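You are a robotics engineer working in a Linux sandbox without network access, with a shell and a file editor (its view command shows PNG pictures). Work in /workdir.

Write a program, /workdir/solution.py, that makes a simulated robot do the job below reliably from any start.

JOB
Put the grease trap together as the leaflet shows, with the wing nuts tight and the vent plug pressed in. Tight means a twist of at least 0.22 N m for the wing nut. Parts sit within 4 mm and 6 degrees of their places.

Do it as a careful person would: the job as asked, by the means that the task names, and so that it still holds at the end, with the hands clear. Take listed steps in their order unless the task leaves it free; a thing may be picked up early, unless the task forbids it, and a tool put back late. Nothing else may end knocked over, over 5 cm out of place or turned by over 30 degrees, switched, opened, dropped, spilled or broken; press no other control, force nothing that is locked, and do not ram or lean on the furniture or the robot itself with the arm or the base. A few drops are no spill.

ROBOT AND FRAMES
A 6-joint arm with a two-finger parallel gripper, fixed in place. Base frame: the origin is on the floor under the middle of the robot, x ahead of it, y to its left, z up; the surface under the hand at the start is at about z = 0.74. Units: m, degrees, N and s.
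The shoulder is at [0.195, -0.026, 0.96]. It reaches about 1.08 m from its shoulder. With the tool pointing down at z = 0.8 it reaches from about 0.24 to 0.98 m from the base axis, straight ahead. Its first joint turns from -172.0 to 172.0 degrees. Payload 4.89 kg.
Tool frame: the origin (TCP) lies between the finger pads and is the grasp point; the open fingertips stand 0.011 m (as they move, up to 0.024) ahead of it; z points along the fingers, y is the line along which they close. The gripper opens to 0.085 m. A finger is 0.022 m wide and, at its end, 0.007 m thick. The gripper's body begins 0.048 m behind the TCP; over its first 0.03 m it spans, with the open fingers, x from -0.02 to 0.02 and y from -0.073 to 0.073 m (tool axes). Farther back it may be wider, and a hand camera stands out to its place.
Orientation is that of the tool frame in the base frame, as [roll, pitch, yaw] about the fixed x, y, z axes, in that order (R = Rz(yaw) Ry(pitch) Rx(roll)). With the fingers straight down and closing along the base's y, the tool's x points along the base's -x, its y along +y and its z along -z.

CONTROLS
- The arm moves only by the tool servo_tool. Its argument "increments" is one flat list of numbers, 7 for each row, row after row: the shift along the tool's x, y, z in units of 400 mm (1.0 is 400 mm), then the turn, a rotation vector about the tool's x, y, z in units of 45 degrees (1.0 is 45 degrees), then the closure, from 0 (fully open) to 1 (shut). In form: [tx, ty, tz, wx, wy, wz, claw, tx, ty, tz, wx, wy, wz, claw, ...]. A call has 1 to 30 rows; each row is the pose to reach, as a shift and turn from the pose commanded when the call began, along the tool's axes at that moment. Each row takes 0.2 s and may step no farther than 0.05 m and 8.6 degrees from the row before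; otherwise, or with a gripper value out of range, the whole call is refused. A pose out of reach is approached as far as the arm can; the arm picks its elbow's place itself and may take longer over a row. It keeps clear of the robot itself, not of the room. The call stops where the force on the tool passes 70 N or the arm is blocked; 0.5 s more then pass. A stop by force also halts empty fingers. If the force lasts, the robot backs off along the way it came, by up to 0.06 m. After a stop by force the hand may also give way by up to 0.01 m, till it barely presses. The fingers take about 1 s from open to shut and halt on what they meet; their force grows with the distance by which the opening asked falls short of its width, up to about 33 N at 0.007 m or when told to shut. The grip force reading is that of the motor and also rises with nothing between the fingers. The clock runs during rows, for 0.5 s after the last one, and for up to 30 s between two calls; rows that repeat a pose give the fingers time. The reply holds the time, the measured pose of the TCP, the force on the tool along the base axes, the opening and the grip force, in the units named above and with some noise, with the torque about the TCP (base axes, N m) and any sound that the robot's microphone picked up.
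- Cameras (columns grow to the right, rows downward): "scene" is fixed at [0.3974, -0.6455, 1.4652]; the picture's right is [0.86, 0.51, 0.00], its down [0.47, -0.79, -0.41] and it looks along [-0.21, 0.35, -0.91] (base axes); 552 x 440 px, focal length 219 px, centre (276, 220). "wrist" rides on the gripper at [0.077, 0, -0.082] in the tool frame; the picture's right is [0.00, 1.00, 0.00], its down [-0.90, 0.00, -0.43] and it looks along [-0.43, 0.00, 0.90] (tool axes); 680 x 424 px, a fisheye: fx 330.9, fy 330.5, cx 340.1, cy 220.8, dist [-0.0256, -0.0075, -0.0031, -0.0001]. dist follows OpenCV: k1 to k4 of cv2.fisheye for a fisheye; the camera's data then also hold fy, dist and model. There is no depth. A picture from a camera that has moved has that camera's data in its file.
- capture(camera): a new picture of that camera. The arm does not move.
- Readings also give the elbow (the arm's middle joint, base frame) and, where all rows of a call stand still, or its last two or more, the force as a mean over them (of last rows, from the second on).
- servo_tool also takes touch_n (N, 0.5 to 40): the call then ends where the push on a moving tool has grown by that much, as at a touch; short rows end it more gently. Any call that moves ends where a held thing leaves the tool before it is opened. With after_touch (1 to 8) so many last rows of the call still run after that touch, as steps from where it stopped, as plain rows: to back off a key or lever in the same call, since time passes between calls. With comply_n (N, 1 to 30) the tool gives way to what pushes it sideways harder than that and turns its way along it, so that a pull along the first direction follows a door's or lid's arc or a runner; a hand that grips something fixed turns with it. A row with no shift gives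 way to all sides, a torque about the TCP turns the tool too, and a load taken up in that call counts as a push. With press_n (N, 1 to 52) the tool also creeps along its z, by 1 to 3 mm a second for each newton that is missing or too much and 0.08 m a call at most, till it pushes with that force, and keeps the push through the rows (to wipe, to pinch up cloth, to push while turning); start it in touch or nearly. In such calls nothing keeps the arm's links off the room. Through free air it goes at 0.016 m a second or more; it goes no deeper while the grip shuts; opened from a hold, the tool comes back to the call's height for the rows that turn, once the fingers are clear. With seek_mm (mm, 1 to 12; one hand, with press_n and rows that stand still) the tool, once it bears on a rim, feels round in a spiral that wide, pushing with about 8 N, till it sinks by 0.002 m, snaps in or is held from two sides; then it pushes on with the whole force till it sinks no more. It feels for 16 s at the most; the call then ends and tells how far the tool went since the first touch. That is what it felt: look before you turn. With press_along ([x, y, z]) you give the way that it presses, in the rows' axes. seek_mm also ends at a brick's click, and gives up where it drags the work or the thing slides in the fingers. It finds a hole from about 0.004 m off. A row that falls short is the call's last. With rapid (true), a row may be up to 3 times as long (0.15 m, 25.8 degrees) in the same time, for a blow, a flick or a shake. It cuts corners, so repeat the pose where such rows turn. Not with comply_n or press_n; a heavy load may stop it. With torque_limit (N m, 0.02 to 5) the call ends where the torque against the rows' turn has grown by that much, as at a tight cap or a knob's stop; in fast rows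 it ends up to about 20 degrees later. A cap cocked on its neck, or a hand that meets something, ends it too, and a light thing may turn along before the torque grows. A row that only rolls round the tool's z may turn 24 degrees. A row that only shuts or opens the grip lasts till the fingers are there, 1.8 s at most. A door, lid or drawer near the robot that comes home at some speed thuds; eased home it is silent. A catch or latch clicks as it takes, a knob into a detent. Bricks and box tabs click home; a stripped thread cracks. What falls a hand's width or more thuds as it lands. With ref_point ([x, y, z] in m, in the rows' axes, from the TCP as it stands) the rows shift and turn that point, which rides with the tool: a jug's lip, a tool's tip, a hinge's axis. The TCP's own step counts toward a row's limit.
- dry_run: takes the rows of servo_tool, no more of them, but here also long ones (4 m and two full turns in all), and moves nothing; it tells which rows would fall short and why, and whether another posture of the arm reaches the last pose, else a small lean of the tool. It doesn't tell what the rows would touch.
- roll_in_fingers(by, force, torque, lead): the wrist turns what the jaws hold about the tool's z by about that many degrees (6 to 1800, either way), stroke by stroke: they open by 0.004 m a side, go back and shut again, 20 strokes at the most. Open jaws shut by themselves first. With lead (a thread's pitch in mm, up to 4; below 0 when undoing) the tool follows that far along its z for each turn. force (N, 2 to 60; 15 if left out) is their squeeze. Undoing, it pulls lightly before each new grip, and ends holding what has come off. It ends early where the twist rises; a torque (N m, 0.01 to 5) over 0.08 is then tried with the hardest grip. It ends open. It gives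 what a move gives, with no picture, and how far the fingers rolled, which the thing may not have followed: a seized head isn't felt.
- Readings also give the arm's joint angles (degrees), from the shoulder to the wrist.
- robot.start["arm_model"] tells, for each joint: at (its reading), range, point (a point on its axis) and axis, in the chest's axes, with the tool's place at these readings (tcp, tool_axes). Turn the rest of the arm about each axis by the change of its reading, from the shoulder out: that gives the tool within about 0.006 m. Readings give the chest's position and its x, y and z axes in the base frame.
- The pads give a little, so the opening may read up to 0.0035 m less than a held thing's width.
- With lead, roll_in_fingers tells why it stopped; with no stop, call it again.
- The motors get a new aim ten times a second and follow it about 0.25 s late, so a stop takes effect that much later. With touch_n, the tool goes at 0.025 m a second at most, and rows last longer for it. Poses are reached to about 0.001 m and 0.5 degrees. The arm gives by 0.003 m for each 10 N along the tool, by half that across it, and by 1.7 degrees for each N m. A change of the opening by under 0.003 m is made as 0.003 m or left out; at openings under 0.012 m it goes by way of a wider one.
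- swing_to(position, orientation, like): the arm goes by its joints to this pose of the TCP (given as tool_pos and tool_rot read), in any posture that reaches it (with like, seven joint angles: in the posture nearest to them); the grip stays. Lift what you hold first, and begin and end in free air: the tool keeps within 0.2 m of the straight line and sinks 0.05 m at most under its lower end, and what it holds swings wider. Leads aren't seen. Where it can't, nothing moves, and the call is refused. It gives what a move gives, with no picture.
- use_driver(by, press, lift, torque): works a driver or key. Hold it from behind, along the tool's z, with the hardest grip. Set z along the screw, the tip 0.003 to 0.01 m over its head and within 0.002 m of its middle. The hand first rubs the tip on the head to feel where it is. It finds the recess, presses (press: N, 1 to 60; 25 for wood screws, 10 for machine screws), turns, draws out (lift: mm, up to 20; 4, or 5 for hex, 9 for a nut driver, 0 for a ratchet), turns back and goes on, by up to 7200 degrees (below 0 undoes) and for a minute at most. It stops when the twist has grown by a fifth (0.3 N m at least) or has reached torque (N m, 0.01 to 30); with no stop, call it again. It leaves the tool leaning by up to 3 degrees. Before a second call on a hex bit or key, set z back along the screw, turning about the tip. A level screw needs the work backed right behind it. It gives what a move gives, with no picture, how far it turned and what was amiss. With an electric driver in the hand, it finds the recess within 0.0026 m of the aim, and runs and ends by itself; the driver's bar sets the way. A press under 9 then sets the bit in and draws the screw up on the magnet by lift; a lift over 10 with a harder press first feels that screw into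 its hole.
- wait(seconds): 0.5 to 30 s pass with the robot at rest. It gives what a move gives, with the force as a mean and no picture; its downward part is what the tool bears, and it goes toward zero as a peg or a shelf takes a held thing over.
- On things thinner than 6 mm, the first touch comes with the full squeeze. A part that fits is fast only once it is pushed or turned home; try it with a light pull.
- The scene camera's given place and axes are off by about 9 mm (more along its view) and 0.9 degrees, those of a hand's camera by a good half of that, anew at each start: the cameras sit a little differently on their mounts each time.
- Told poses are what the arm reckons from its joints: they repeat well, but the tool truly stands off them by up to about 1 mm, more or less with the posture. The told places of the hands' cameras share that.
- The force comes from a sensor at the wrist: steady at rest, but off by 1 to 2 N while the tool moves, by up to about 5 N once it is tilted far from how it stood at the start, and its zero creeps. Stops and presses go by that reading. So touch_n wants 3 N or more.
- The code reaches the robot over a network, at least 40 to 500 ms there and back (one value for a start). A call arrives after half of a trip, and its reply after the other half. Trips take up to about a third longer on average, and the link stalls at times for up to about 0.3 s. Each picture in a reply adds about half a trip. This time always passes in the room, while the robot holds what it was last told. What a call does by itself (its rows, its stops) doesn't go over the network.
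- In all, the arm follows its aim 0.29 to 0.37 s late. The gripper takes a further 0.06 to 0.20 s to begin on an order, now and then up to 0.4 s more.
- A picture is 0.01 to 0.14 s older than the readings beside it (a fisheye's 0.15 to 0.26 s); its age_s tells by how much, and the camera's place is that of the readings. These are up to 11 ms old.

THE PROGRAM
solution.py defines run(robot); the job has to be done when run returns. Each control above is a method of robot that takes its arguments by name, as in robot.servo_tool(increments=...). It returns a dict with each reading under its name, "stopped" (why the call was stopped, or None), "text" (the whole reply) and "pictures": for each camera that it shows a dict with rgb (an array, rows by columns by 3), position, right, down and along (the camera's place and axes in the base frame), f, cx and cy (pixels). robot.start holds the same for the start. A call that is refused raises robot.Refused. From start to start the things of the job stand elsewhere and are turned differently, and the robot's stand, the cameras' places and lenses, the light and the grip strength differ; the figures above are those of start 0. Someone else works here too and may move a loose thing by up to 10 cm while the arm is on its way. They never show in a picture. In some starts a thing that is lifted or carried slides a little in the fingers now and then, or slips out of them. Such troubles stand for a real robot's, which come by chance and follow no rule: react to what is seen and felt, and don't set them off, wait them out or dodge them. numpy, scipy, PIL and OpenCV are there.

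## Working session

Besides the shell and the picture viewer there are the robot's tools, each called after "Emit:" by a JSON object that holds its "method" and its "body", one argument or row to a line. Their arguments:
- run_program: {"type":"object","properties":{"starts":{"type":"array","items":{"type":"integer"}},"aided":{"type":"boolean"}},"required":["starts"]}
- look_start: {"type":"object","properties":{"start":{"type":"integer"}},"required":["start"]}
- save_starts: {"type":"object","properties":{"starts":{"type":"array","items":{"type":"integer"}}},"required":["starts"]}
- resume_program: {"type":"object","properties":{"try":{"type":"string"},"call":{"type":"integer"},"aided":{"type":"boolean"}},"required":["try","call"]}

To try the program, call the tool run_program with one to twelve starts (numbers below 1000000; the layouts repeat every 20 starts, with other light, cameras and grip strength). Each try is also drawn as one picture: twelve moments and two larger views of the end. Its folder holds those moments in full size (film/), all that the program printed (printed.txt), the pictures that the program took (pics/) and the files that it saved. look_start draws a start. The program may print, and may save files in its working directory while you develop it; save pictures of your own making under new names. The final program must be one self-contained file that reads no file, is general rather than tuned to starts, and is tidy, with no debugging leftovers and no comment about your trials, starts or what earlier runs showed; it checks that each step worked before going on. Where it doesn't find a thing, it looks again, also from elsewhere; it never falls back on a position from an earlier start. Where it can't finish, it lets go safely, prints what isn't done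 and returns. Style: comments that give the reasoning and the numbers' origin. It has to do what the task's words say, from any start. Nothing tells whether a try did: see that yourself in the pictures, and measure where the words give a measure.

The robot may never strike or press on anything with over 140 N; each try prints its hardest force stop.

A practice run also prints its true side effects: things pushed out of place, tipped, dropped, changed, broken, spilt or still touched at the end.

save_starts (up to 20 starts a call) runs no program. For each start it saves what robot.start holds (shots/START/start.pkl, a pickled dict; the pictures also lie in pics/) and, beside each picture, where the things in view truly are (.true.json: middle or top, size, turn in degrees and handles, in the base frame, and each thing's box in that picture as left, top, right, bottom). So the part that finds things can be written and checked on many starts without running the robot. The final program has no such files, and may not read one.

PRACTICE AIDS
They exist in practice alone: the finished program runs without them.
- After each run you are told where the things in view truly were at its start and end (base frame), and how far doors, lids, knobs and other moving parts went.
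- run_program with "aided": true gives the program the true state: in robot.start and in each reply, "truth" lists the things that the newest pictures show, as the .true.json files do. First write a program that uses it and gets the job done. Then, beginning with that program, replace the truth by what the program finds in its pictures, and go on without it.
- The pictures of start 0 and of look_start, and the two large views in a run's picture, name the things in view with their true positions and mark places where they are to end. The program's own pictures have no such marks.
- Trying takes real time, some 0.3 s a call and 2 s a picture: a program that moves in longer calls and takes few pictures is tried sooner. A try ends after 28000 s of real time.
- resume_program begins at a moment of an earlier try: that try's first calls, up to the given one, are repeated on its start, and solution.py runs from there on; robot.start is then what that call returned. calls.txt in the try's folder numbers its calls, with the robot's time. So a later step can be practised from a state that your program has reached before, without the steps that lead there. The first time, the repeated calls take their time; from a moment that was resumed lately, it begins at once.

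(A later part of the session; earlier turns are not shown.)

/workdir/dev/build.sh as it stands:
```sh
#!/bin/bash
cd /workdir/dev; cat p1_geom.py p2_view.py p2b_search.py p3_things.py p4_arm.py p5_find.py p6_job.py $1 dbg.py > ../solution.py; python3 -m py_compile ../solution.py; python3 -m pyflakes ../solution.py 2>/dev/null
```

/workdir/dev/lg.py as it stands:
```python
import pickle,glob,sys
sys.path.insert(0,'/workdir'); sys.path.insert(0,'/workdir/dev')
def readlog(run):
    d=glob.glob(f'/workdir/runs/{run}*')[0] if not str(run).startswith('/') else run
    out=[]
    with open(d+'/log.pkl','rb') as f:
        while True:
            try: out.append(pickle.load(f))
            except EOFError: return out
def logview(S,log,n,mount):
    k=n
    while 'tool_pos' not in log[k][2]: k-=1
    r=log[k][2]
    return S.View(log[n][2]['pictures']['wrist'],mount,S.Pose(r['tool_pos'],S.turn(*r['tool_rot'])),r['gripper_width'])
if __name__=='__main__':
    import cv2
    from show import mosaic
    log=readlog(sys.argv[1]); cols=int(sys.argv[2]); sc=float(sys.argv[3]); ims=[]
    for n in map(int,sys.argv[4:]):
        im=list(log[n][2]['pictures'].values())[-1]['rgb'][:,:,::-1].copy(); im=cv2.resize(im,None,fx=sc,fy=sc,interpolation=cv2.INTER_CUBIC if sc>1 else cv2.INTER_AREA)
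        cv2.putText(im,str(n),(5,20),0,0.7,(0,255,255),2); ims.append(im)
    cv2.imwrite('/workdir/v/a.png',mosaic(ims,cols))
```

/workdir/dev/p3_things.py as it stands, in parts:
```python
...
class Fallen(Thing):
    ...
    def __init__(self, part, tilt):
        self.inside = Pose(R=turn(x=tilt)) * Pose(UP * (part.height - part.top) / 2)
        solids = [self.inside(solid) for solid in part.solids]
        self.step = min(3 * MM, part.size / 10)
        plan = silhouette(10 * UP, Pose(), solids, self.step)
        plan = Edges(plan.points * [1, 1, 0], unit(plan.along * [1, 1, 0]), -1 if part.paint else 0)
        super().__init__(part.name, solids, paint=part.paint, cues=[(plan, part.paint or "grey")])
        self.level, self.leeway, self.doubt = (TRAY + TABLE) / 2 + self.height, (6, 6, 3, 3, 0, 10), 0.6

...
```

```bash
cd /workdir/dev; cat p6_job.py
```

```text
# ----------------------------------------------------------------------------------------------
# The job
# ----------------------------------------------------------------------------------------------

CARRY = 0.905      # the height of a carried part's foot: 15 mm over the lid's handle on the tank
TIGHT = 0.32       # N m: half as much again as is asked, for the thread's friction and the sensor's error
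TRIES = 5


def awkward(hand, points, obstacles, wrist=0):
    """A cost for working at this pose: for lack of room or reach, and for the last joint's way from wrist."""
    stretch, heading, angle = posture(hand.raised(0.03))
    points = hand(points)
    room = min(gap(points, pose, corners) for pose, corners in obstacles) / MM
    # The leaflet and the wall stand behind the kit, so the camera is best kept on the robot's side.
    outward = max(0.0, -np.cos(np.radians(hand_yaw(hand.R) - heading)))
    return (0.3 * max(0, 15 - room) + 3 * max(0, 5 - room) + 3 * outward + 0.02 * abs(angle - wrist)
            + 10 * max(0, stretch - STRETCH) / MM + 20 * max(0, abs(angle) - WRIST_RANGE + 4))


def rolled(start, degrees, sink=0.0, rate=24):
    """Rows that roll the tool about its z, which tightens for positive degrees, and sink it along z."""
    count = int(np.ceil(abs(degrees) / rate))
    return [start * Pose([0, 0, sink * k / count], turn(z=degrees * k / count)) for k in range(1, count + 1)]


class Job:
    def __init__(self, robot):
        self.arm = Arm(robot)
        self.bench = Bench(self.arm)
        self.part = None           # what is in the hand
        self.held = None           # its pose in the tool frame
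        self.bias = None           # from its pose as the hand camera shows it to the true one
        self.match = 0.0           # the support of its fit in the hand when it was gripped
        self.origin = None         # where it was taken from
        self.turned = 0.0          # how far the latest nut has been turned

    def plan(self, part, pose, seat):
        """The least awkward way to take the part and put it in: its pose and its seat, each turned
        to suit the hand, and the grasp. The hand leans only where reach or room call for it."""
        points, seat_pose = hand_points(part.opening), self.bench.tank * seat
        loose, fixed = self.bench.obstacles(but=pose), self.bench.obstacles()
        loose, fixed = ([o for o in group if gap(p.p[None], *o) < 0.2] + group[:1] for group, p in ((loose, pose), (fixed, seat_pose)))
        rolls = (0, 10, -10, 20, -20) if part is NUT else (0,)
        ways = []
        for pitch in 0, 10, -10, -20, -30:
            # In the tank there is room for the fingers only along the seat's y. A nut may go on
            # any way round, best with the wrist wound back for a long first turn.
            step, wrist = (30, -150) if part is NUT else (180, 0)
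            put = {j: awkward(seat_pose.turned(j) * part.grasp(pitch), points, fixed, wrist) for j in range(0, 360, step)}
            for k, roll in product(range(0, 360, part.period or 15), rolls):
                j = k if part is LID else min(put, key=put.get)
                grasp = part.grasp(pitch, roll)
                cost = awkward(pose.turned(k) * grasp, points, loose) + put[j] + 0.3 * abs(pitch) + 0.5 * abs(roll)
                ways.append((cost, pose.turned(k), grasp, seat.turned(j)))
        best = min(ways, key=lambda way: way[0])
        _say('plan', part.name, 'cost %.1f' % best[0], 'tilt %.0f' % best[2].tilt, 'j6 %.0f' % wrist_angle(best[1] * best[2]))  #DBG
        return best[1:]

    def hover(self, part, pose, seat):
        """Brings the open fingers to 15 mm over the part; returns the plan."""
        pose, grasp, seat = self.plan(part, pose, seat)
        self.arm.travel((pose * grasp).raised(part.top - part.grip_z + 15 * MM), CLEAR, part.opening)
        return pose, grasp, seat

    def approach(self, part, seat):
        """Brings the open fingers over the part. It is measured from two views at right angles, the
        second from just over it; they agree only if it hasn't been moved in between."""
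        arm, bench = self.arm, self.bench
        for _ in range(TRIES):
            place = bench.place_of(part)
            pose, grasp, _ = self.plan(part, place, seat)
            yaw = bench.heading() + wrap(pose.yaw + 90 - bench.heading(), 180)
            far = bench.look_at(place.p, 1.07 - place.p[2], yaw, 0)
            bench.forget(part, place)
            found = [pose for pose in matches([far], part, place.p, MOVED) if not bench.over_tank(pose)]
            if part is LID:
                found = [pose for pose in (facing([far], pose, VENT) for pose in found) if pose]
            if not found:
                continue
            place = min(found, key=lambda pose: apart(pose, place)) if part is NUT else found[0]
            bench.forget(part, place)
            bench.places[part].insert(0, place)
            pose, grasp, turned_seat = self.hover(part, place, seat)
            near = arm.look()
            fit = fit_edges([far, near], part, pose, part.leeway, ROUGH)
            check = fit_edges([near], part, fit.pose, (0, 0, 0, 0, 0, 0), (2,))
            _say('near', _ps(pose), _ps(fit.pose), round(fit.support, 2), fit.count, round(check.support, 2), check.count); _truth(part, fit.pose)  #DBG
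            if check.support > part.doubt:
                return fit.pose, grasp, turned_seat
        raise Trouble(f"the {part.name} couldn't be made out from near by")

    def holding(self, part):
        """The pads give, so the opening reads up to 3.5 mm short of the width."""
        return max(0.5 * part.width, part.width - 4 * MM) < self.arm.opening < part.width + 3 * MM

    def take(self, part, pose, grasp):
        """From just over the part: down, shut and up."""
        arm, hand = self.arm, pose * grasp
        arm.move(hand.at_height(arm.aim.p[2]))
        if arm.lower(hand.p[2]) and arm.pose.p[2] > hand.p[2] + 3 * MM:
            raise Trouble(f"the fingers met something on the way down to the {part.name}")
        arm.grip(0)
        if not self.holding(part):
            arm.grip(part.opening)
            raise Trouble(f"the fingers missed the {part.name}")
        view = arm.look()
        # The pads centre the part and square it up; only in their own plane does it stay as it lay.
        lay = arm.pose.inverse() * pose
        pitch = np.degrees(np.arctan2(-lay.R[0, 2], -lay.R[2, 2]))
        self.part, self.origin = part, pose
        self.held = Pose(lay.p * [1, 0, 1], turn(y=pitch) @ FINGERS_DOWN)
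        self.match = 0.0
        self.bias = self.in_hand(view, self.held).inverse() * self.held
        _say('gripped', _ps(self.bias), round(self.match, 2)); _truth(part, arm.pose * self.held)  #DBG
        self.bench.forget(part, pose)
        arm.move(arm.aim.raised(20 * MM), step=5 * MM)      # gently out of its holder

    def in_hand(self, view, guess):
        """The held part's pose in the tool frame, as the view shows it. Its weight draws it down between
        the pads, and it may swing there; in a short part that neither shows nor matters."""
        part = self.part
        if part in BAFFLES:
            return baffle_in_hand(view, part, guess)
        view = view.behind(finger_boxes(part.width + 4 * MM))      # the camera sees into the gap between the pads

        def fit_from(down, swing):
            pose = view.tool * guess * Pose([0, 0, -down], turn(y=swing))
            return fit_edges([view], Held(part), pose, (0, 0.5, 4, 0, 3 * part.long, 0), (6, 4, 3, 2))

        # The fit at the moment of gripping tells how well the model can match.
        fit = fit_from(0, 0)
        self.match = self.match or fit.support
        if fit.support < 0.8 * self.match:
            slides = product(np.arange(0, part.top - part.grip_z, 5 * MM), (0, 4, -4, 8, -8) if part.long else (0,))
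            other = best_of(fit_from(*slide) for slide in slides)
            fit = other if other.support > fit.support + 0.15 else fit
        _say('  in hand', round(fit.support, 2), fit.count)  #DBG
        return view.tool.inverse() * fit.pose if fit.support > 0.6 * self.match else guess

    def tank_shows(self, view, overview):
        return self.bench.follow_tank(view.behind(view.screens + [self.held(self.part.corners)]), overview)

    def carry(self, goal, clearance=0.0):
        """Takes the held part to over the goal."""
        hand = goal * self.held.inverse()
        hand = hand.raised(CARRY + clearance - goal(self.part.corners)[:, 2].min())
        self.arm.travel(hand, hand.p[2] - clearance)

    def line_up(self, seat):
        """Carries the part to over its seat, with a fresh look at both the tank and the part in the hand."""
        arm, bench, part = self.arm, self.bench, self.part
        for _ in range(TRIES):
            tank = bench.tank
            if part is LID:      # it hides what is under it, so the look is taken from beside the tank
                side = tank.R[:, 1] * np.sign(tank.R[:, 1] @ (SHOULDER - tank.p))
                self.carry((tank * seat).shifted(0.19 * side), 0.05)
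            else:
                self.carry(tank * seat)
            view = arm.look()
            _was = self.held  #DBG
            self.held = self.in_hand(view, self.held * self.bias.inverse()) * self.bias
            _say('slide', _ps(_was.inverse() * self.held)); _truth(part, view.tool * self.held)  #DBG
            if not self.tank_shows(view, False):
                arm.travel(bench.from_above(), CLEAR)
                if not self.tank_shows(arm.look(), True):
                    continue
            if apart(tank, bench.tank) < 3 * MM:
                return self.carry(bench.tank * seat)
        raise Trouble("the tank couldn't be made out")

    def put(self, seat):
        """Lowers the held part into its seat and lets go."""
        arm, part = self.arm, self.part
        self.line_up(seat)
        target = self.bench.tank * seat
        goal = target * self.held.inverse()
        entry = goal.raised(part.rim + 4 * MM - seat.p[2] + part.height)
        on_rim = arm.lower(entry.p[2], 0.02)
        # A baffle has 1.5 mm of play between the walls. Pushing on one that is caught at an end would
        # swing it in the fingers, so it is lifted and tried a little farther along instead.
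        for nudge in (0, 2, -2, 4, -4) if part in BAFFLES else (0,) * (not on_rim):
            arm.move(arm.aim.at_height(entry.p[2]))
            arm.settle(entry.shifted(nudge * MM * target.R[:, 0]), self.held([0, 0, -part.height]))
            arm.lower(goal.p[2] - part.slack - 2 * MM)
            on_rim = arm.pose.p[2] > entry.p[2] - 12 * MM
            _say('down', nudge, _ps(target.inverse() * arm.pose * self.held))  #DBG
            if not on_rim:
                break
        if self.holding(part) and arm.pose.p[2] > goal.p[2] + part.slack and not (on_rim and part in BAFFLES):
            arm.press(part.push, seek_mm=5)
            _say('sought', _ps(target.inverse() * arm.pose * self.held))  #DBG
        # The plug's push is more than the pads hold, so they end anywhere along it; feel() has the last word.
        deepest = 20 * MM if part is PLUG else part.slack
        if not self.holding(part) or not -deepest < arm.pose.p[2] - goal.p[2] < part.slack:
            raise Trouble(f"the {part.name} didn't go into its place")
        arm.grip(part.opening)
        self.part = None

    def feel(self, part, seat):
        """Sets the fingertips on the part's top and pushes it home; returns how far it stands proud."""
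        arm, opening = self.arm, max(0.0, part.width - 9 * MM)
        top = (self.bench.tank * seat).raised(part.top + finger_reach(opening)) * Pose(R=FINGERS_DOWN)
        above = top.raised(15 * MM)
        arm.travel(above, above.p[2], opening)
        if arm.lower(top.p[2] - 6 * MM, 2 * MM) and arm.pose.p[2] > top.p[2] + 1.5 * MM:
            arm.press(part.push)
        proud = arm.pose.p[2] - top.p[2]
        _say('feel', part.name, '%.1f' % (proud * 1000))  #DBG
        return proud

    def check_seat(self, part, seat):
        proud = self.feel(part, seat)
        if abs(proud) > 2.5 * MM:
            raise Astray(f"the {part.name} isn't seated", (self.bench.tank * seat).raised(proud) if proud > 0 else None)

    def check_lid(self, seat):
        """Checks the lid by sight. From now on it hides the gasket, and the tank is followed by it."""
        bench = self.bench
        for across in 90, 0, 45:
            yaw = bench.heading() + wrap(bench.tank.yaw + across - bench.heading(), 180)
            view = bench.look_at(bench.tank.p, 0.24, yaw, -15)
            fit = fit_edges([view], LID, bench.tank * seat, (3, 3, 0, 0, 0, 1), ROUGH)
            lid = facing([view], fit.pose, VENT)
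            _say('lid', _ps(bench.tank.inverse() * fit.pose), round(fit.support, 2), fit.count)  #DBG
            if lid and abs(wrap(lid.yaw - bench.tank.yaw)) > 90:
                raise Astray("the lid's vent is at the wrong end", lid)
            if lid:
                bench.landmark = LID, bench.tank.inverse() * lid
                return
        raise Trouble("the lid couldn't be made out on the tank")

    def start_nut(self, seat):
        """Gives the nut that rests on its stud the first turn, under a light push so that the thread catches."""
        arm = self.arm
        arm.settle(self.bench.tank * seat * NUT.grasp())      # a new grip, upright and on the stud's axis
        arm.grip(0)
        if not self.holding(NUT):
            raise Astray("the wing nut isn't on its stud", None)
        arm.press(4, 5)
        self.turned = WRIST_RANGE - 3 - wrist_angle(arm.aim)
        arm.send(rolled(arm.aim, self.turned), press_n=4, torque_limit=0.15)
        arm.grip(WINGS)

    def screw_down(self, seat):
        """Runs the nut down to the lid, half a turn a stroke. The rows of a stroke only roll, since
        torque_limit watches the axis of their first turn, however slight that is."""
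        arm = self.arm
        hand = self.bench.tank * seat * NUT.grasp()
        whole = 360 * THREAD / PITCH
        arm.move(Pose(hand.p, hand_rotation(hand_yaw(arm.aim.R))).at_height(arm.aim.p[2]))
        while self.turned < 1.5 * whole:
            # The hand yields to the stud's sideways push, by 2/3 of the arm's give of 0.15 mm a newton.
            top = arm.aim.shifted(0.1 * MM * arm.force).at_height(hand.p[2] - THREAD * min(1, self.turned / whole))
            back = [arm.aim, top] + rolled(top, -180 * (wrist_angle(top) > 180 - WRIST_RANGE))
            sweep = WRIST_RANGE - 3 - wrist_angle(back[-1])
            forth = rolled(back[-1], sweep, PITCH * sweep / 360)
            claws = [1 - WINGS / FULL_OPENING] * (len(back) + 1) + [1] * (len(forth) + 3)
            bound = arm.send(back + back[-1:] * 2 + forth + forth[-1:] * 2, claws, torque_limit=0.12)
            self.turned += wrist_angle(arm.pose) - wrist_angle(back[-1])
            if bound:
                _say('bound', round(self.turned), bound)  #DBG
                arm.grip(WINGS)
                if self.turned > 0.7 * whole:      # sooner than that, it can't be the lid
                    return
                break
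            if not self.holding(NUT):
                raise Astray("the wing nut came off its stud", None)
        arm.grip(WINGS)
        raise Trouble("the wing nut doesn't run down its thread")

    def tighten(self):
        """Turns in small steps till the twist, read at rest, is enough. It rises by up to 0.025 N m a degree."""
        arm = self.arm
        if wrist_angle(arm.aim) > 20:
            arm.run(rolled(arm.aim, -180))
        idle = arm.twist
        arm.grip(0)
        while (twist := abs(arm.twist - idle)) < TIGHT:
            if wrist_angle(arm.aim) > WRIST_RANGE - 10:
                raise Trouble("the wing nut doesn't get tight")
            rows = rolled(arm.aim, np.clip((TIGHT - twist) / 0.025, 2, 8), rate=6)
            arm.run(rows + rows[-1:] * 2)
        _say('tight %.3f idle %.3f' % (twist, idle))  #DBG
        arm.grip(WINGS)

    def recover(self):
        """After a trouble: straight up, and an empty hand is known to be empty."""
        arm = self.arm
        if self.part and not self.holding(self.part):
            self.bench.places[self.part].insert(0, arm.pose * self.held)
            self.part = None
        if not self.part and arm.claw == 1 and arm.opening > 1.5 * MM:
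            arm.grip(min(FULL_OPENING, arm.opening + 15 * MM))
        arm.send(arm.path([arm.aim.at_height(max(arm.aim.p[2], CLEAR))], 0.01))

    def install(self, part, seat):
        """One step of the leaflet. After a trouble it is taken up again from where the part then is."""
        placed, stuck, last = False, None, None
        for _ in range(TRIES):
            try:
                if not placed:
                    if not self.part:
                        pose, grasp, turned_seat = self.hover(part, stuck, seat) if stuck else self.approach(part, seat)
                        stuck = None
                        self.take(part, pose, grasp)
                    self.put(turned_seat)
                    if part is NUT:
                        self.start_nut(turned_seat)
                    placed = True
                if part is NUT:
                    self.screw_down(turned_seat)
                    self.tighten()
                else:
                    self.check_seat(part, turned_seat)
                if part is LID:
                    self.check_lid(seat)
                self.bench.fitted.append((part, seat))
                return
            except Missing:
                raise
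            except Trouble as trouble:
                _say('TROUBLE', trouble)  #DBG
                last = trouble
                if isinstance(trouble, Astray):
                    placed, stuck = False, trouble.pose
                self.recover()
        raise last

    def finish(self):
        """Puts back what is still in the hand and leaves the hand open, well over the bench."""
        arm = self.arm
        if self.part:
            self.carry(self.origin)
            arm.lower((self.origin * self.held.inverse()).p[2] - 6 * MM)
            arm.grip(self.part.opening)
        arm.travel(arm.aim.at_height(max(arm.aim.p[2], 1.02)), 1.02, FULL_OPENING)


def run(robot):
    job = Job(robot)
    try:
        job.bench.survey()
        for part, seat in STEPS:
            job.install(part, seat)
        print("The grease trap is put together.")
    except (Trouble, robot.Refused) as trouble:
        left = ", ".join(part.name for part, _ in STEPS[len(job.bench.fitted):])
        print(f"Stopped, as {trouble}. Not done: {left}.")
    try:
        job.finish()
    except (Trouble, robot.Refused) as trouble:
        print(f"The hand isn't clear, as {trouble}.")
    job.arm.look(); _say('END', [(t['name'], t['centre'], t['foot_top_z'], t['yaw'], t['tilt']) for t in _spy.truth or []])  #DBG
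```

```bash
cd /workdir/dev; cat dbg.py x2.py t25.py mock.py; ls ../runs
```

```text
import pickle as _pickle, time as _time
class _Spy:
    def __init__(s, robot):
        s.r = robot; s.start = robot.start; s.Refused = robot.Refused; s.n = 0; s.f = open('log.pkl', 'wb'); s.t = open('calls.log', 'w')
        _pickle.dump(('start', {}, robot.start), s.f); s.truth = robot.start.get('truth'); s.t0 = _time.time()
    def __getattr__(s, name):
        def call(**kw):
            try: d = getattr(s.r, name)(**kw)
            except s.Refused as e:
                s.t.write(f'REFUSED {name} {kw} {e}\n'); s.t.flush(); raise
            s.n += 1
            if d.get('truth'): s.truth = d['truth']
            _pickle.dump((name, kw, d), s.f); s.f.flush()
            opts = {k: (v if k != 'press_along' else '') for k, v in kw.items() if k != 'increments'}
            skip = ('clock', 'tool_pos', 'tool_rot', 'ft_force', 'moment', 'gripper_width', 'gripper_force', 'joint angles', 'elbow', 'chest', 'joints allow', 'taken', 'mean force')
            extra = [l.replace('the force on the tool changed by as much as was asked; the commanded pose now lies on the row\'s line, as far along as the tool got', 'TOUCH') for l in d['text'].split('\n') if not l.startswith(skip)]
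            if 'tool_pos' in d:
                s.t.write(f"{s.n} t{d['clock']} r{len(kw.get('increments', []))//7} {opts or ''} p{d['tool_pos']} {d['tool_rot']} F{d.get('mean force', d['ft_force'])} M{d['moment'][2]} w{d['gripper_width']} g{d['gripper_force']} j{d['joint angles'][-1]} {' | '.join(extra)}\n")
            else: s.t.write(f"{s.n} {name} {opts['camera'] if name == 'capture' else ''} real{_time.time() - s.t0:.0f} {' | '.join(extra)}\n")
            s.t.flush()
            return d
        return call
def _say(*a):
    _spy.t.write('# ' + ' '.join(str(x) for x in a).replace('np.float64', '').replace('np.float32', '') + '\n'); _spy.t.flush()
def _ps(P): return '[%.1f %.1f %.1f | %.2f %.2f %.2f]' % (*(P.p * 1000), *Rotation.from_matrix(P.R).as_euler('xyz', degrees=True))
def _truth(part, pose):
    ts = [t for t in _spy.truth or [] if part.name in t['name']]
    if ts:
        c = pose([0, 0, (part.top - part.height) / 2])
        t = min(ts, key=lambda t: np.linalg.norm(t['centre'] - c))
        _say('   truth-est', ((t['centre'] - c) @ pose.R * 1000).round(0), 'yaw %.0f' % wrap(t['yaw'] - pose.yaw, 90) if part.period else '', 'tilt', t['tilt'], 'est tilt %.0f' % pose.tilt)
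_run = run
def run(robot):
    global _spy
    _spy = _Spy(robot)
    _run(_spy)

_main = run
def run(robot):
    tank = [t for t in robot.start['truth'] if 'tank' in t['name']][0]['centre']
    k = [i for i, c in enumerate([(0.356, -0.631), (0.528, 0.494), (0.692, -0.055), (0.557, 0.006)]) if np.linalg.norm(tank[:2] - np.array(c)) < 0.003]
    if not k: return _main(robot)
    rng = np.random.default_rng(k[0]); job = Job(robot); arm, bench = job.arm, job.bench
    bench.survey(); seats = dict(STEPS)
    order = [[PLUG, NUT, NUT, NUT, NUT, LID, INLET, OUTLET, CUP, BASKET, BLUE, GREEN, YELLOW], [YELLOW, BLUE, INLET, OUTLET, CUP, BASKET, NUT, NUT, NUT, NUT, PLUG, LID]][k[0] % 2]
    for part in order:
        try:
            if not bench.places[part]: continue
            pose, grasp, _ = job.approach(part, seats[part]); job.take(part, pose, grasp)
            h = rng.uniform(0.01, 0.09); rows = arm.path([arm.aim.raised(h)], 0.02) ; rows += arm.path([rows[-1].raised(0.03)], 0.02, rows[-1])
            arm.send(rows, [1] * (len(rows) - 4) + [0.0 if part.width > 0.03 else 0.5] * 4); job.part = None
            at_ = np.r_[pose.p[:2], TRAY]
            for across in 0, 90: bench.look_at(at_ + turn(z=bench.heading() + across) @ [0.04, 0, 0], 0.33, bench.heading() + across, -10)
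            _say('DROP', part.name, 'h %.0f' % (20 + h * 1000), 'from', _ps(pose), [(t['centre'], t['foot_top_z'], t['yaw'], t['tilt']) for t in _spy.truth if part.name in t['name'] and np.linalg.norm(t['centre'][:2] - pose.p[:2]) < (0.045 if part is NUT else 0.5)])
        except Trouble as e:
            _say('TROUBLE', e); job.recover()
import sys,re,glob,numpy as np,time
from lg import readlog
import solution as S
def load(d):
    txt=open(f'/workdir/runs/{d}/calls.log').read().split('\n'); t=[l for l in txt if l.startswith('# tank [')]
    mount=np.array([float(x) for x in re.findall(r'\((-?[\d.e-]+)\)',t[-1])]); L=readlog(d)
    lens=S.Pose(L[0][2]['tool_pos'],S.turn(*L[0][2]['tool_rot'])).inverse()*S.View(L[0][2]['pictures']['wrist']).told
    def view(n):
        pic=L[n][2]['pictures']['wrist']; return S.View(pic,mount,S.View(pic).told*lens.inverse(),0.085)
    return txt,L,view
def test(views,part,c,span,tr):
    out=[]
    for sh in [part]+S.FALLEN[part]:
        fits=[S.fit_edges(views,sh,p,sh.leeway,S.FINE) for p in S.candidates(views,sh,np.r_[c[:2],sh.level],span,4)]
        good=[];bad=[]
        for f in fits:
            P=f.pose*sh.inside; e=(P([0,0,(part.top-part.height)/2])-tr['centre'])*1e3
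            (good if np.linalg.norm(e[:2])<15 else bad).append((round(float(f.support),2),int(np.linalg.norm(e)),int(np.degrees(np.arccos(P.R[2,2])))))
        out.append('%s/%s'%(max(good,default=''),max(bad,default=('',))[0]))
    return ' '.join(out)
if __name__=='__main__':
  for d in sys.argv[1:]:
    txt,L,view=load(d); n=0
    for l in txt:
        if l[:1].isdigit(): n=int(l.split()[0])
        if l.startswith('# DROP'):
            part=[p for p in dict(S.STEPS) if p.name in l][0]
            if part not in S.FALLEN: continue
            c=np.array([float(x) for x in re.search(r'from \[([-\d.]+) ([-\d.]+)',l).groups()])/1e3
            tr=min((t for t in L[n][2]['truth'] if part.name in t['name']),key=lambda t:np.linalg.norm(t['centre'][:2]-c))
            print(part.name[:6],'tilt',tr['tilt'],test([view(n-2),view(n)],part,c,0.13,tr))
import sys,inspect,time,types
from shots import *
S=build('p1_geom','p2_view','p2b_search','p3_things','p4_arm','p5_find','p6_job')
LOG=[]
S._say=lambda *a:LOG.append(' '.join(map(str,a))); S._ps=lambda P:''; S._truth=lambda *a:None
S._spy=types.SimpleNamespace(truth=None)
class Refused(Exception): pass
def frames():
    f=inspect.currentframe(); out={}
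    while f: out.setdefault(f.f_code.co_name,f.f_locals); f=f.f_back
    return out
class Fake:
    Refused=Refused
    def __init__(s,st):
        s.start=st; s.pose=S.Pose(st['tool_pos'],S.turn(*st['tool_rot'])); s.w=0.085; s.m=0; s.t=0; s.calls=0; s.pics=0; s.worst={}; s.tw=0; s.j=S.wrist_angle(s.pose); s.notes=[]
    def reply(s,stopped=None):
        return dict(tool_pos=list(s.pose.p),tool_rot=list(S.Rotation.from_matrix(s.pose.R).as_euler('xyz',degrees=True)),gripper_width=s.w,moment=[0,0,s.m],ft_force=[0,0,0],stopped=stopped,text="row's line" if stopped=='touch' else '')
    def capture(s,camera):
        s.pics+=1; s.t+=1; c=s.pose*JOB[0].arm.lens
        return {'pictures':{**s.start['pictures'],'wrist':{**s.start['pictures']['wrist'],'position':c.p,'right':c.R[:,0],'down':c.R[:,1],'along':c.R[:,2]}}}
    def servo_tool(s,increments,**o):
        rows=np.reshape(increments,(-1,7)); assert 1<=len(rows)<=30; s.calls+=1; s.t+=0.9
        F=frames(); base=s.pose; job=F['run_job']['job'] if 0 else JOB[0]
        for r in rows:
            assert 0<=r[6]<=1
            P=base*S.Pose(r[:3]*0.4,S.spin(np.radians(r[3:6]*45)))
            d=s.pose.inverse()*P; rv=np.degrees(S.spin_of(d.R))
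            roll=np.linalg.norm(rv[:2])<1e-3
            if np.linalg.norm(d.p)>0.05 or np.linalg.norm(rv)>(24.001 if roll else 8.6): raise RuntimeError(f'row {d.p} {rv}')
            s.t+=max(0.2,np.linalg.norm(d.p)/0.025 if 'touch_n' in o else 0)
            st,hd,j=S.posture(P)
            if abs(j)>172 or abs(j-s.j)>40: s.notes.append('j6 %.0f->%.0f %s'%(s.j,j,list(F)[3:8]))
            if st>S.STRETCH+0.003: s.notes.append('stretch %.3f %s'%(st,list(F)[3:8]))
            s.j=j
            w=0.085*(1-r[6])
            part=F['take']['part'] if 'take' in F else S.NUT if 'screw_down' in F or 'start_nut' in F else job.part
            s.w=max(w,part.width) if part else w
            if 'tighten' in F: s.m=(s.m-0.015*rv[2]) if r[6]==1 else 0
            s.pose=P
            if job.bench.tank is not None and job.bench.places:
                but=F['take']['pose'] if 'take' in F else job.origin if 'take' not in F and job.part is None and 0 else None
                pts=P(S.hand_points(s.w))
                ob=job.bench.obstacles(but)
                k=[n for n in ('approach','take','line_up','put','feel','screw_down','check_lid') if n in F][:1]
                g=min(S.gap(pts,p,c) for p,c in ob)
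                name=F['install']['part'].name if 'install' in F else ''
                s.worst[(name,*k)]=min(s.worst.get((name,*k),1),g)
            if 'touch_n' in o:
                lim=F['put']['goal'].p[2] if 'put' in F else F['feel']['top'].p[2] if 'feel' in F else -1
                if P.p[2]<lim: s.pose=P.at_height(lim); return s.reply('touch')
            if 'torque_limit' in o and 'screw_down' in F and job.turned>2000 and r[6]==1 and rv[2]>1 and j>30: return s.reply('torque')
        return s.reply()
class F_:
    def __init__(s,p): s.pose=p; s.support=1.0; s.count=200
S.fit_edges=lambda views,thing,pose,*a,**k:F_(pose)
S.facing=lambda v,p,m:p
JOB=[None]; _J=S.Job
def J(r): JOB[0]=_J(r); return JOB[0]
S.Job=J
for n in range(int(sys.argv[1]),int(sys.argv[2])):
    st,T=shot(n); LOG.clear()
    def cands(views,thing,middle,span,most):
        out=[]
        if thing is S.LID and JOB[0].bench.landmark[0] is S.LID: return []
        for t in T:
            if thing.name in t['name'] and np.linalg.norm(t['centre'][:2]-middle[:2])<span:
                z=S.TANK_TOP if thing is S.TANK else t['foot_top_z'][0]+thing.height
                P=S.upright([*t['centre'][:2],z],t['yaw']+(90 if 'baffle' in thing.name else 0))
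                if not any(S.apart(P,u)<1e-3 for u in used): out.append(P)
            if JOB[0].origin is not None: used.append(JOB[0].origin)
        return out
    used=[]; S.candidates=cands
    R=Fake(st); t=time.time(); S.run(R)
    print(n,'t %.0f calls %d pics %d cpu %.0f'%(R.t,R.calls,R.pics,time.time()-t),[ (k,round(v*1000)) for k,v in R.worst.items() if v<0.004], sorted(set(R.notes))[:4])
    pl=[l[5:] for l in LOG if l.startswith('plan')][1::2]
    print('   ',[p for p in pl if 'tilt 0' not in p or float(p.split('cost ')[1].split()[0])>14],[l for l in LOG if 'TROUBLE' in l])
002_start15
003_start10
004_start10
005_start10
006_start10
007_start10
008_start0
008_start2
008_start3
008_start7
009_start0
009_start17
009_start2
009_start3
009_start7
009_start9
010_start0
010_start10
010_start2
010_start3
010_start4
010_start5
010_start6
010_start7
010_start8
010_start9
011_start0
011_start10
011_start11
011_start12
011_start13
011_start17
011_start2
011_start4
011_start5
011_start6
011_start8
011_start9
012_start20
012_start22
012_start23
012_start27
012_start32
012_start33
012_start34
012_start35
012_start36
012_start37
012_start38
012_start39
```

View /workdir/start0/pics/000_wrist.png

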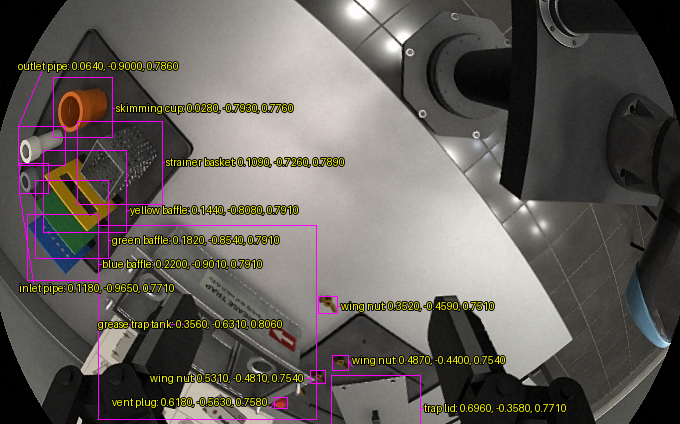

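```bash
cd /workdir/dev; sed -i 's/silhouette(10 \* UP, Pose(), solids, self.step)/silhouette(0.4 * UP, Pose(), solids, self.step)/' p3_things.py; ./build.sh; ls -la /workdir /workdir/runs/012_start20; cat lg.py; cp ../solution.py /tmp/s.py; PYTHONPATH=/workdir python3 t25.py 012_start20 012_start22 012_start32
```

```text
/workdir:
total 108
drwxr-xr-x  9 agent agent  4096 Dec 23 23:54 .
drwxr-xr-x 22 root  root   4096 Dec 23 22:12 ..
drwxr-xr-x  2 agent agent  4096 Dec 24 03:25 __pycache__
drwxr-xr-x  3 agent agent  4096 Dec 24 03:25 dev
drwxr-xr-x  2 agent agent  4096 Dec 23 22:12 pics
drwxr-xr-x 52 agent agent  4096 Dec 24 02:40 runs
drwxr-xr-x 22 agent agent  4096 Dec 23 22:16 shots
-rw-r--r--  1 agent agent 70434 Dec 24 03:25 solution.py
drwxr-xr-x  3 agent agent  4096 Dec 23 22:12 start0
drwxr-xr-x  2 agent agent  4096 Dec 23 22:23 v

/workdir/runs/012_start20:
total 61792
drwxr-xr-x  4 agent agent     4096 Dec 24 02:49 .
drwxr-xr-x 52 agent agent     4096 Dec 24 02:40 ..
-rw-r--r--  1 agent agent    24815 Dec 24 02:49 calls.log
-rw-r--r--  1 agent agent     4067 Jan  1  1970 calls.txt
drwxr-xr-x  2 agent agent     4096 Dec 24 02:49 film
-rw-r--r--  1 agent agent  1236844 Jan  1  1970 film.png
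-rw-r--r--  1 agent agent 61908335 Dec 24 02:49 log.pkl
drwxr-xr-x  2 agent agent     4096 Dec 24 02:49 pics
-rw-r--r--  1 agent agent        0 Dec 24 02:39 printed.txt
-rw-r--r--  1 agent agent    69007 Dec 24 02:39 solution.py
import pickle,glob,sys
sys.path.insert(0,'/workdir'); sys.path.insert(0,'/workdir/dev')
def readlog(run):
    d=glob.glob(f'/workdir/runs/{run}*')[0] if not str(run).startswith('/') else run
    out=[]
    with open(d+'/log.pkl','rb') as f:
        while True:
            try: out.append(pickle.load(f))
            except EOFError: return out
def logview(S,log,n,mount):
    k=n
    while 'tool_pos' not in log[k][2]: k-=1
    r=log[k][2]
    return S.View(log[n][2]['pictures']['wrist'],mount,S.Pose(r['tool_pos'],S.turn(*r['tool_rot'])),r['gripper_width'])
if __name__=='__main__':
    import cv2
    from show import mosaic
    log=readlog(sys.argv[1]); cols=int(sys.argv[2]); sc=float(sys.argv[3]); ims=[]
    for n in map(int,sys.argv[4:]):
        im=list(log[n][2]['pictures'].values())[-1]['rgb'][:,:,::-1].copy(); im=cv2.resize(im,None,fx=sc,fy=sc,interpolation=cv2.INTER_CUBIC if sc>1 else cv2.INTER_AREA)
        cv2.putText(im,str(n),(5,20),0,0.7,(0,255,255),2); ims.append(im)
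    cv2.imwrite('/workdir/v/a.png',mosaic(ims,cols))Traceback (most recent call last):
  File "/workdir/dev/t25.py", line 3, in <module>
    import solution as S
  File "/workdir/solution.py", line 4, in <module>
    import cv2
ModuleNotFoundError: No module named 'cv2'
```

```bash
cd /workdir/dev; echo $PYTHONPATH; time python3 t25.py 012_start20 012_start22 012_start32
```

```text
vent p tilt 0 (1.0, 2, 0)/0.21 (0.45, 4, 93)/0.23 (0.99, 7, 179)/0.16
wing n tilt 90 (0.45, 7, 0)/0.33 (0.88, 2, 90)/ (0.82, 1, 116)/0.36
wing n tilt 0 (0.99, 0, 0)/0.89 (0.26, 6, 89)/0.33 (0.3, 7, 116)/0.32
wing n tilt 0 (0.96, 1, 0)/0.88 (0.26, 10, 89)/0.32 (0.3, 6, 116)/0.31
wing n tilt 0 (0.95, 1, 0)/0.75 (0.3, 6, 90)/0.39 (0.32, 6, 116)/0.65
inlet  tilt 0 (0.99, 1, 0)/0.37 /0.34
outlet tilt 86 /0.27 (0.83, 2, 85)/0.46
skimmi tilt 0 (0.98, 1, 0)/0.14 (0.14, 10, 84)/0.13
strain tilt 0 (1.0, 1, 0)/0.48 (0.45, 30, 84)/0.25
inlet  tilt 0 (0.98, 1, 0)/0.28 (0.21, 12, 84)/0.26
outlet tilt 0 (0.98, 1, 0)/0.25 /0.21
skimmi tilt 0 (0.99, 1, 0)/0.15 (0.12, 11, 85)/0.13
strain tilt 0 (0.99, 1, 0)/0.43 (0.29, 19, 90)/0.39
wing n tilt 117 (0.28, 10, 0)/0.83 (0.65, 2, 89)/0.42 (0.83, 2, 119)/0.38
wing n tilt 0 (0.85, 1, 0)/0.83 /0.78 /0.84
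wing n tilt 0 (0.87, 0, 0)/0.61 (0.28, 6, 88)/0.66 (0.33, 7, 115)/0.92
vent p tilt 0 (0.89, 1, 0)/ (0.48, 5, 86)/ (0.98, 7, 176)/
vent p tilt 0 (1.0, 2, 0)/0.18 (0.47, 3, 83)/0.26 (1.0, 5, 179)/0.19
wing n tilt 0 (0.94, 1, 0)/0.83 (0.29, 7, 89)/0.34 (0.29, 6, 116)/0.58
wing n tilt 0 (0.94, 1, 0)/0.86 (0.25, 7, 88)/0.3 (0.31, 6, 116)/0.32
wing n tilt 0 (0.9, 1, 0)/0.82 (0.29, 6, 89)/0.33 (0.28, 7, 116)/0.36
wing n tilt 0 (0.89, 1, 0)/0.77 (0.31, 6, 89)/0.34 (0.26, 15, 117)/0.39
inlet  tilt 0 (0.99, 1, 0)/0.24 /0.32
outlet tilt 0 (0.98, 1, 0)/0.26 /0.3
skimmi tilt 0 (1.0, 0, 0)/0.14 (0.08, 9, 87)/0.11
strain tilt 0 (1.0, 1, 0)/0.51 /0.46
real	0m14.666s
user	0m14.003s
sys	0m0.428s
```

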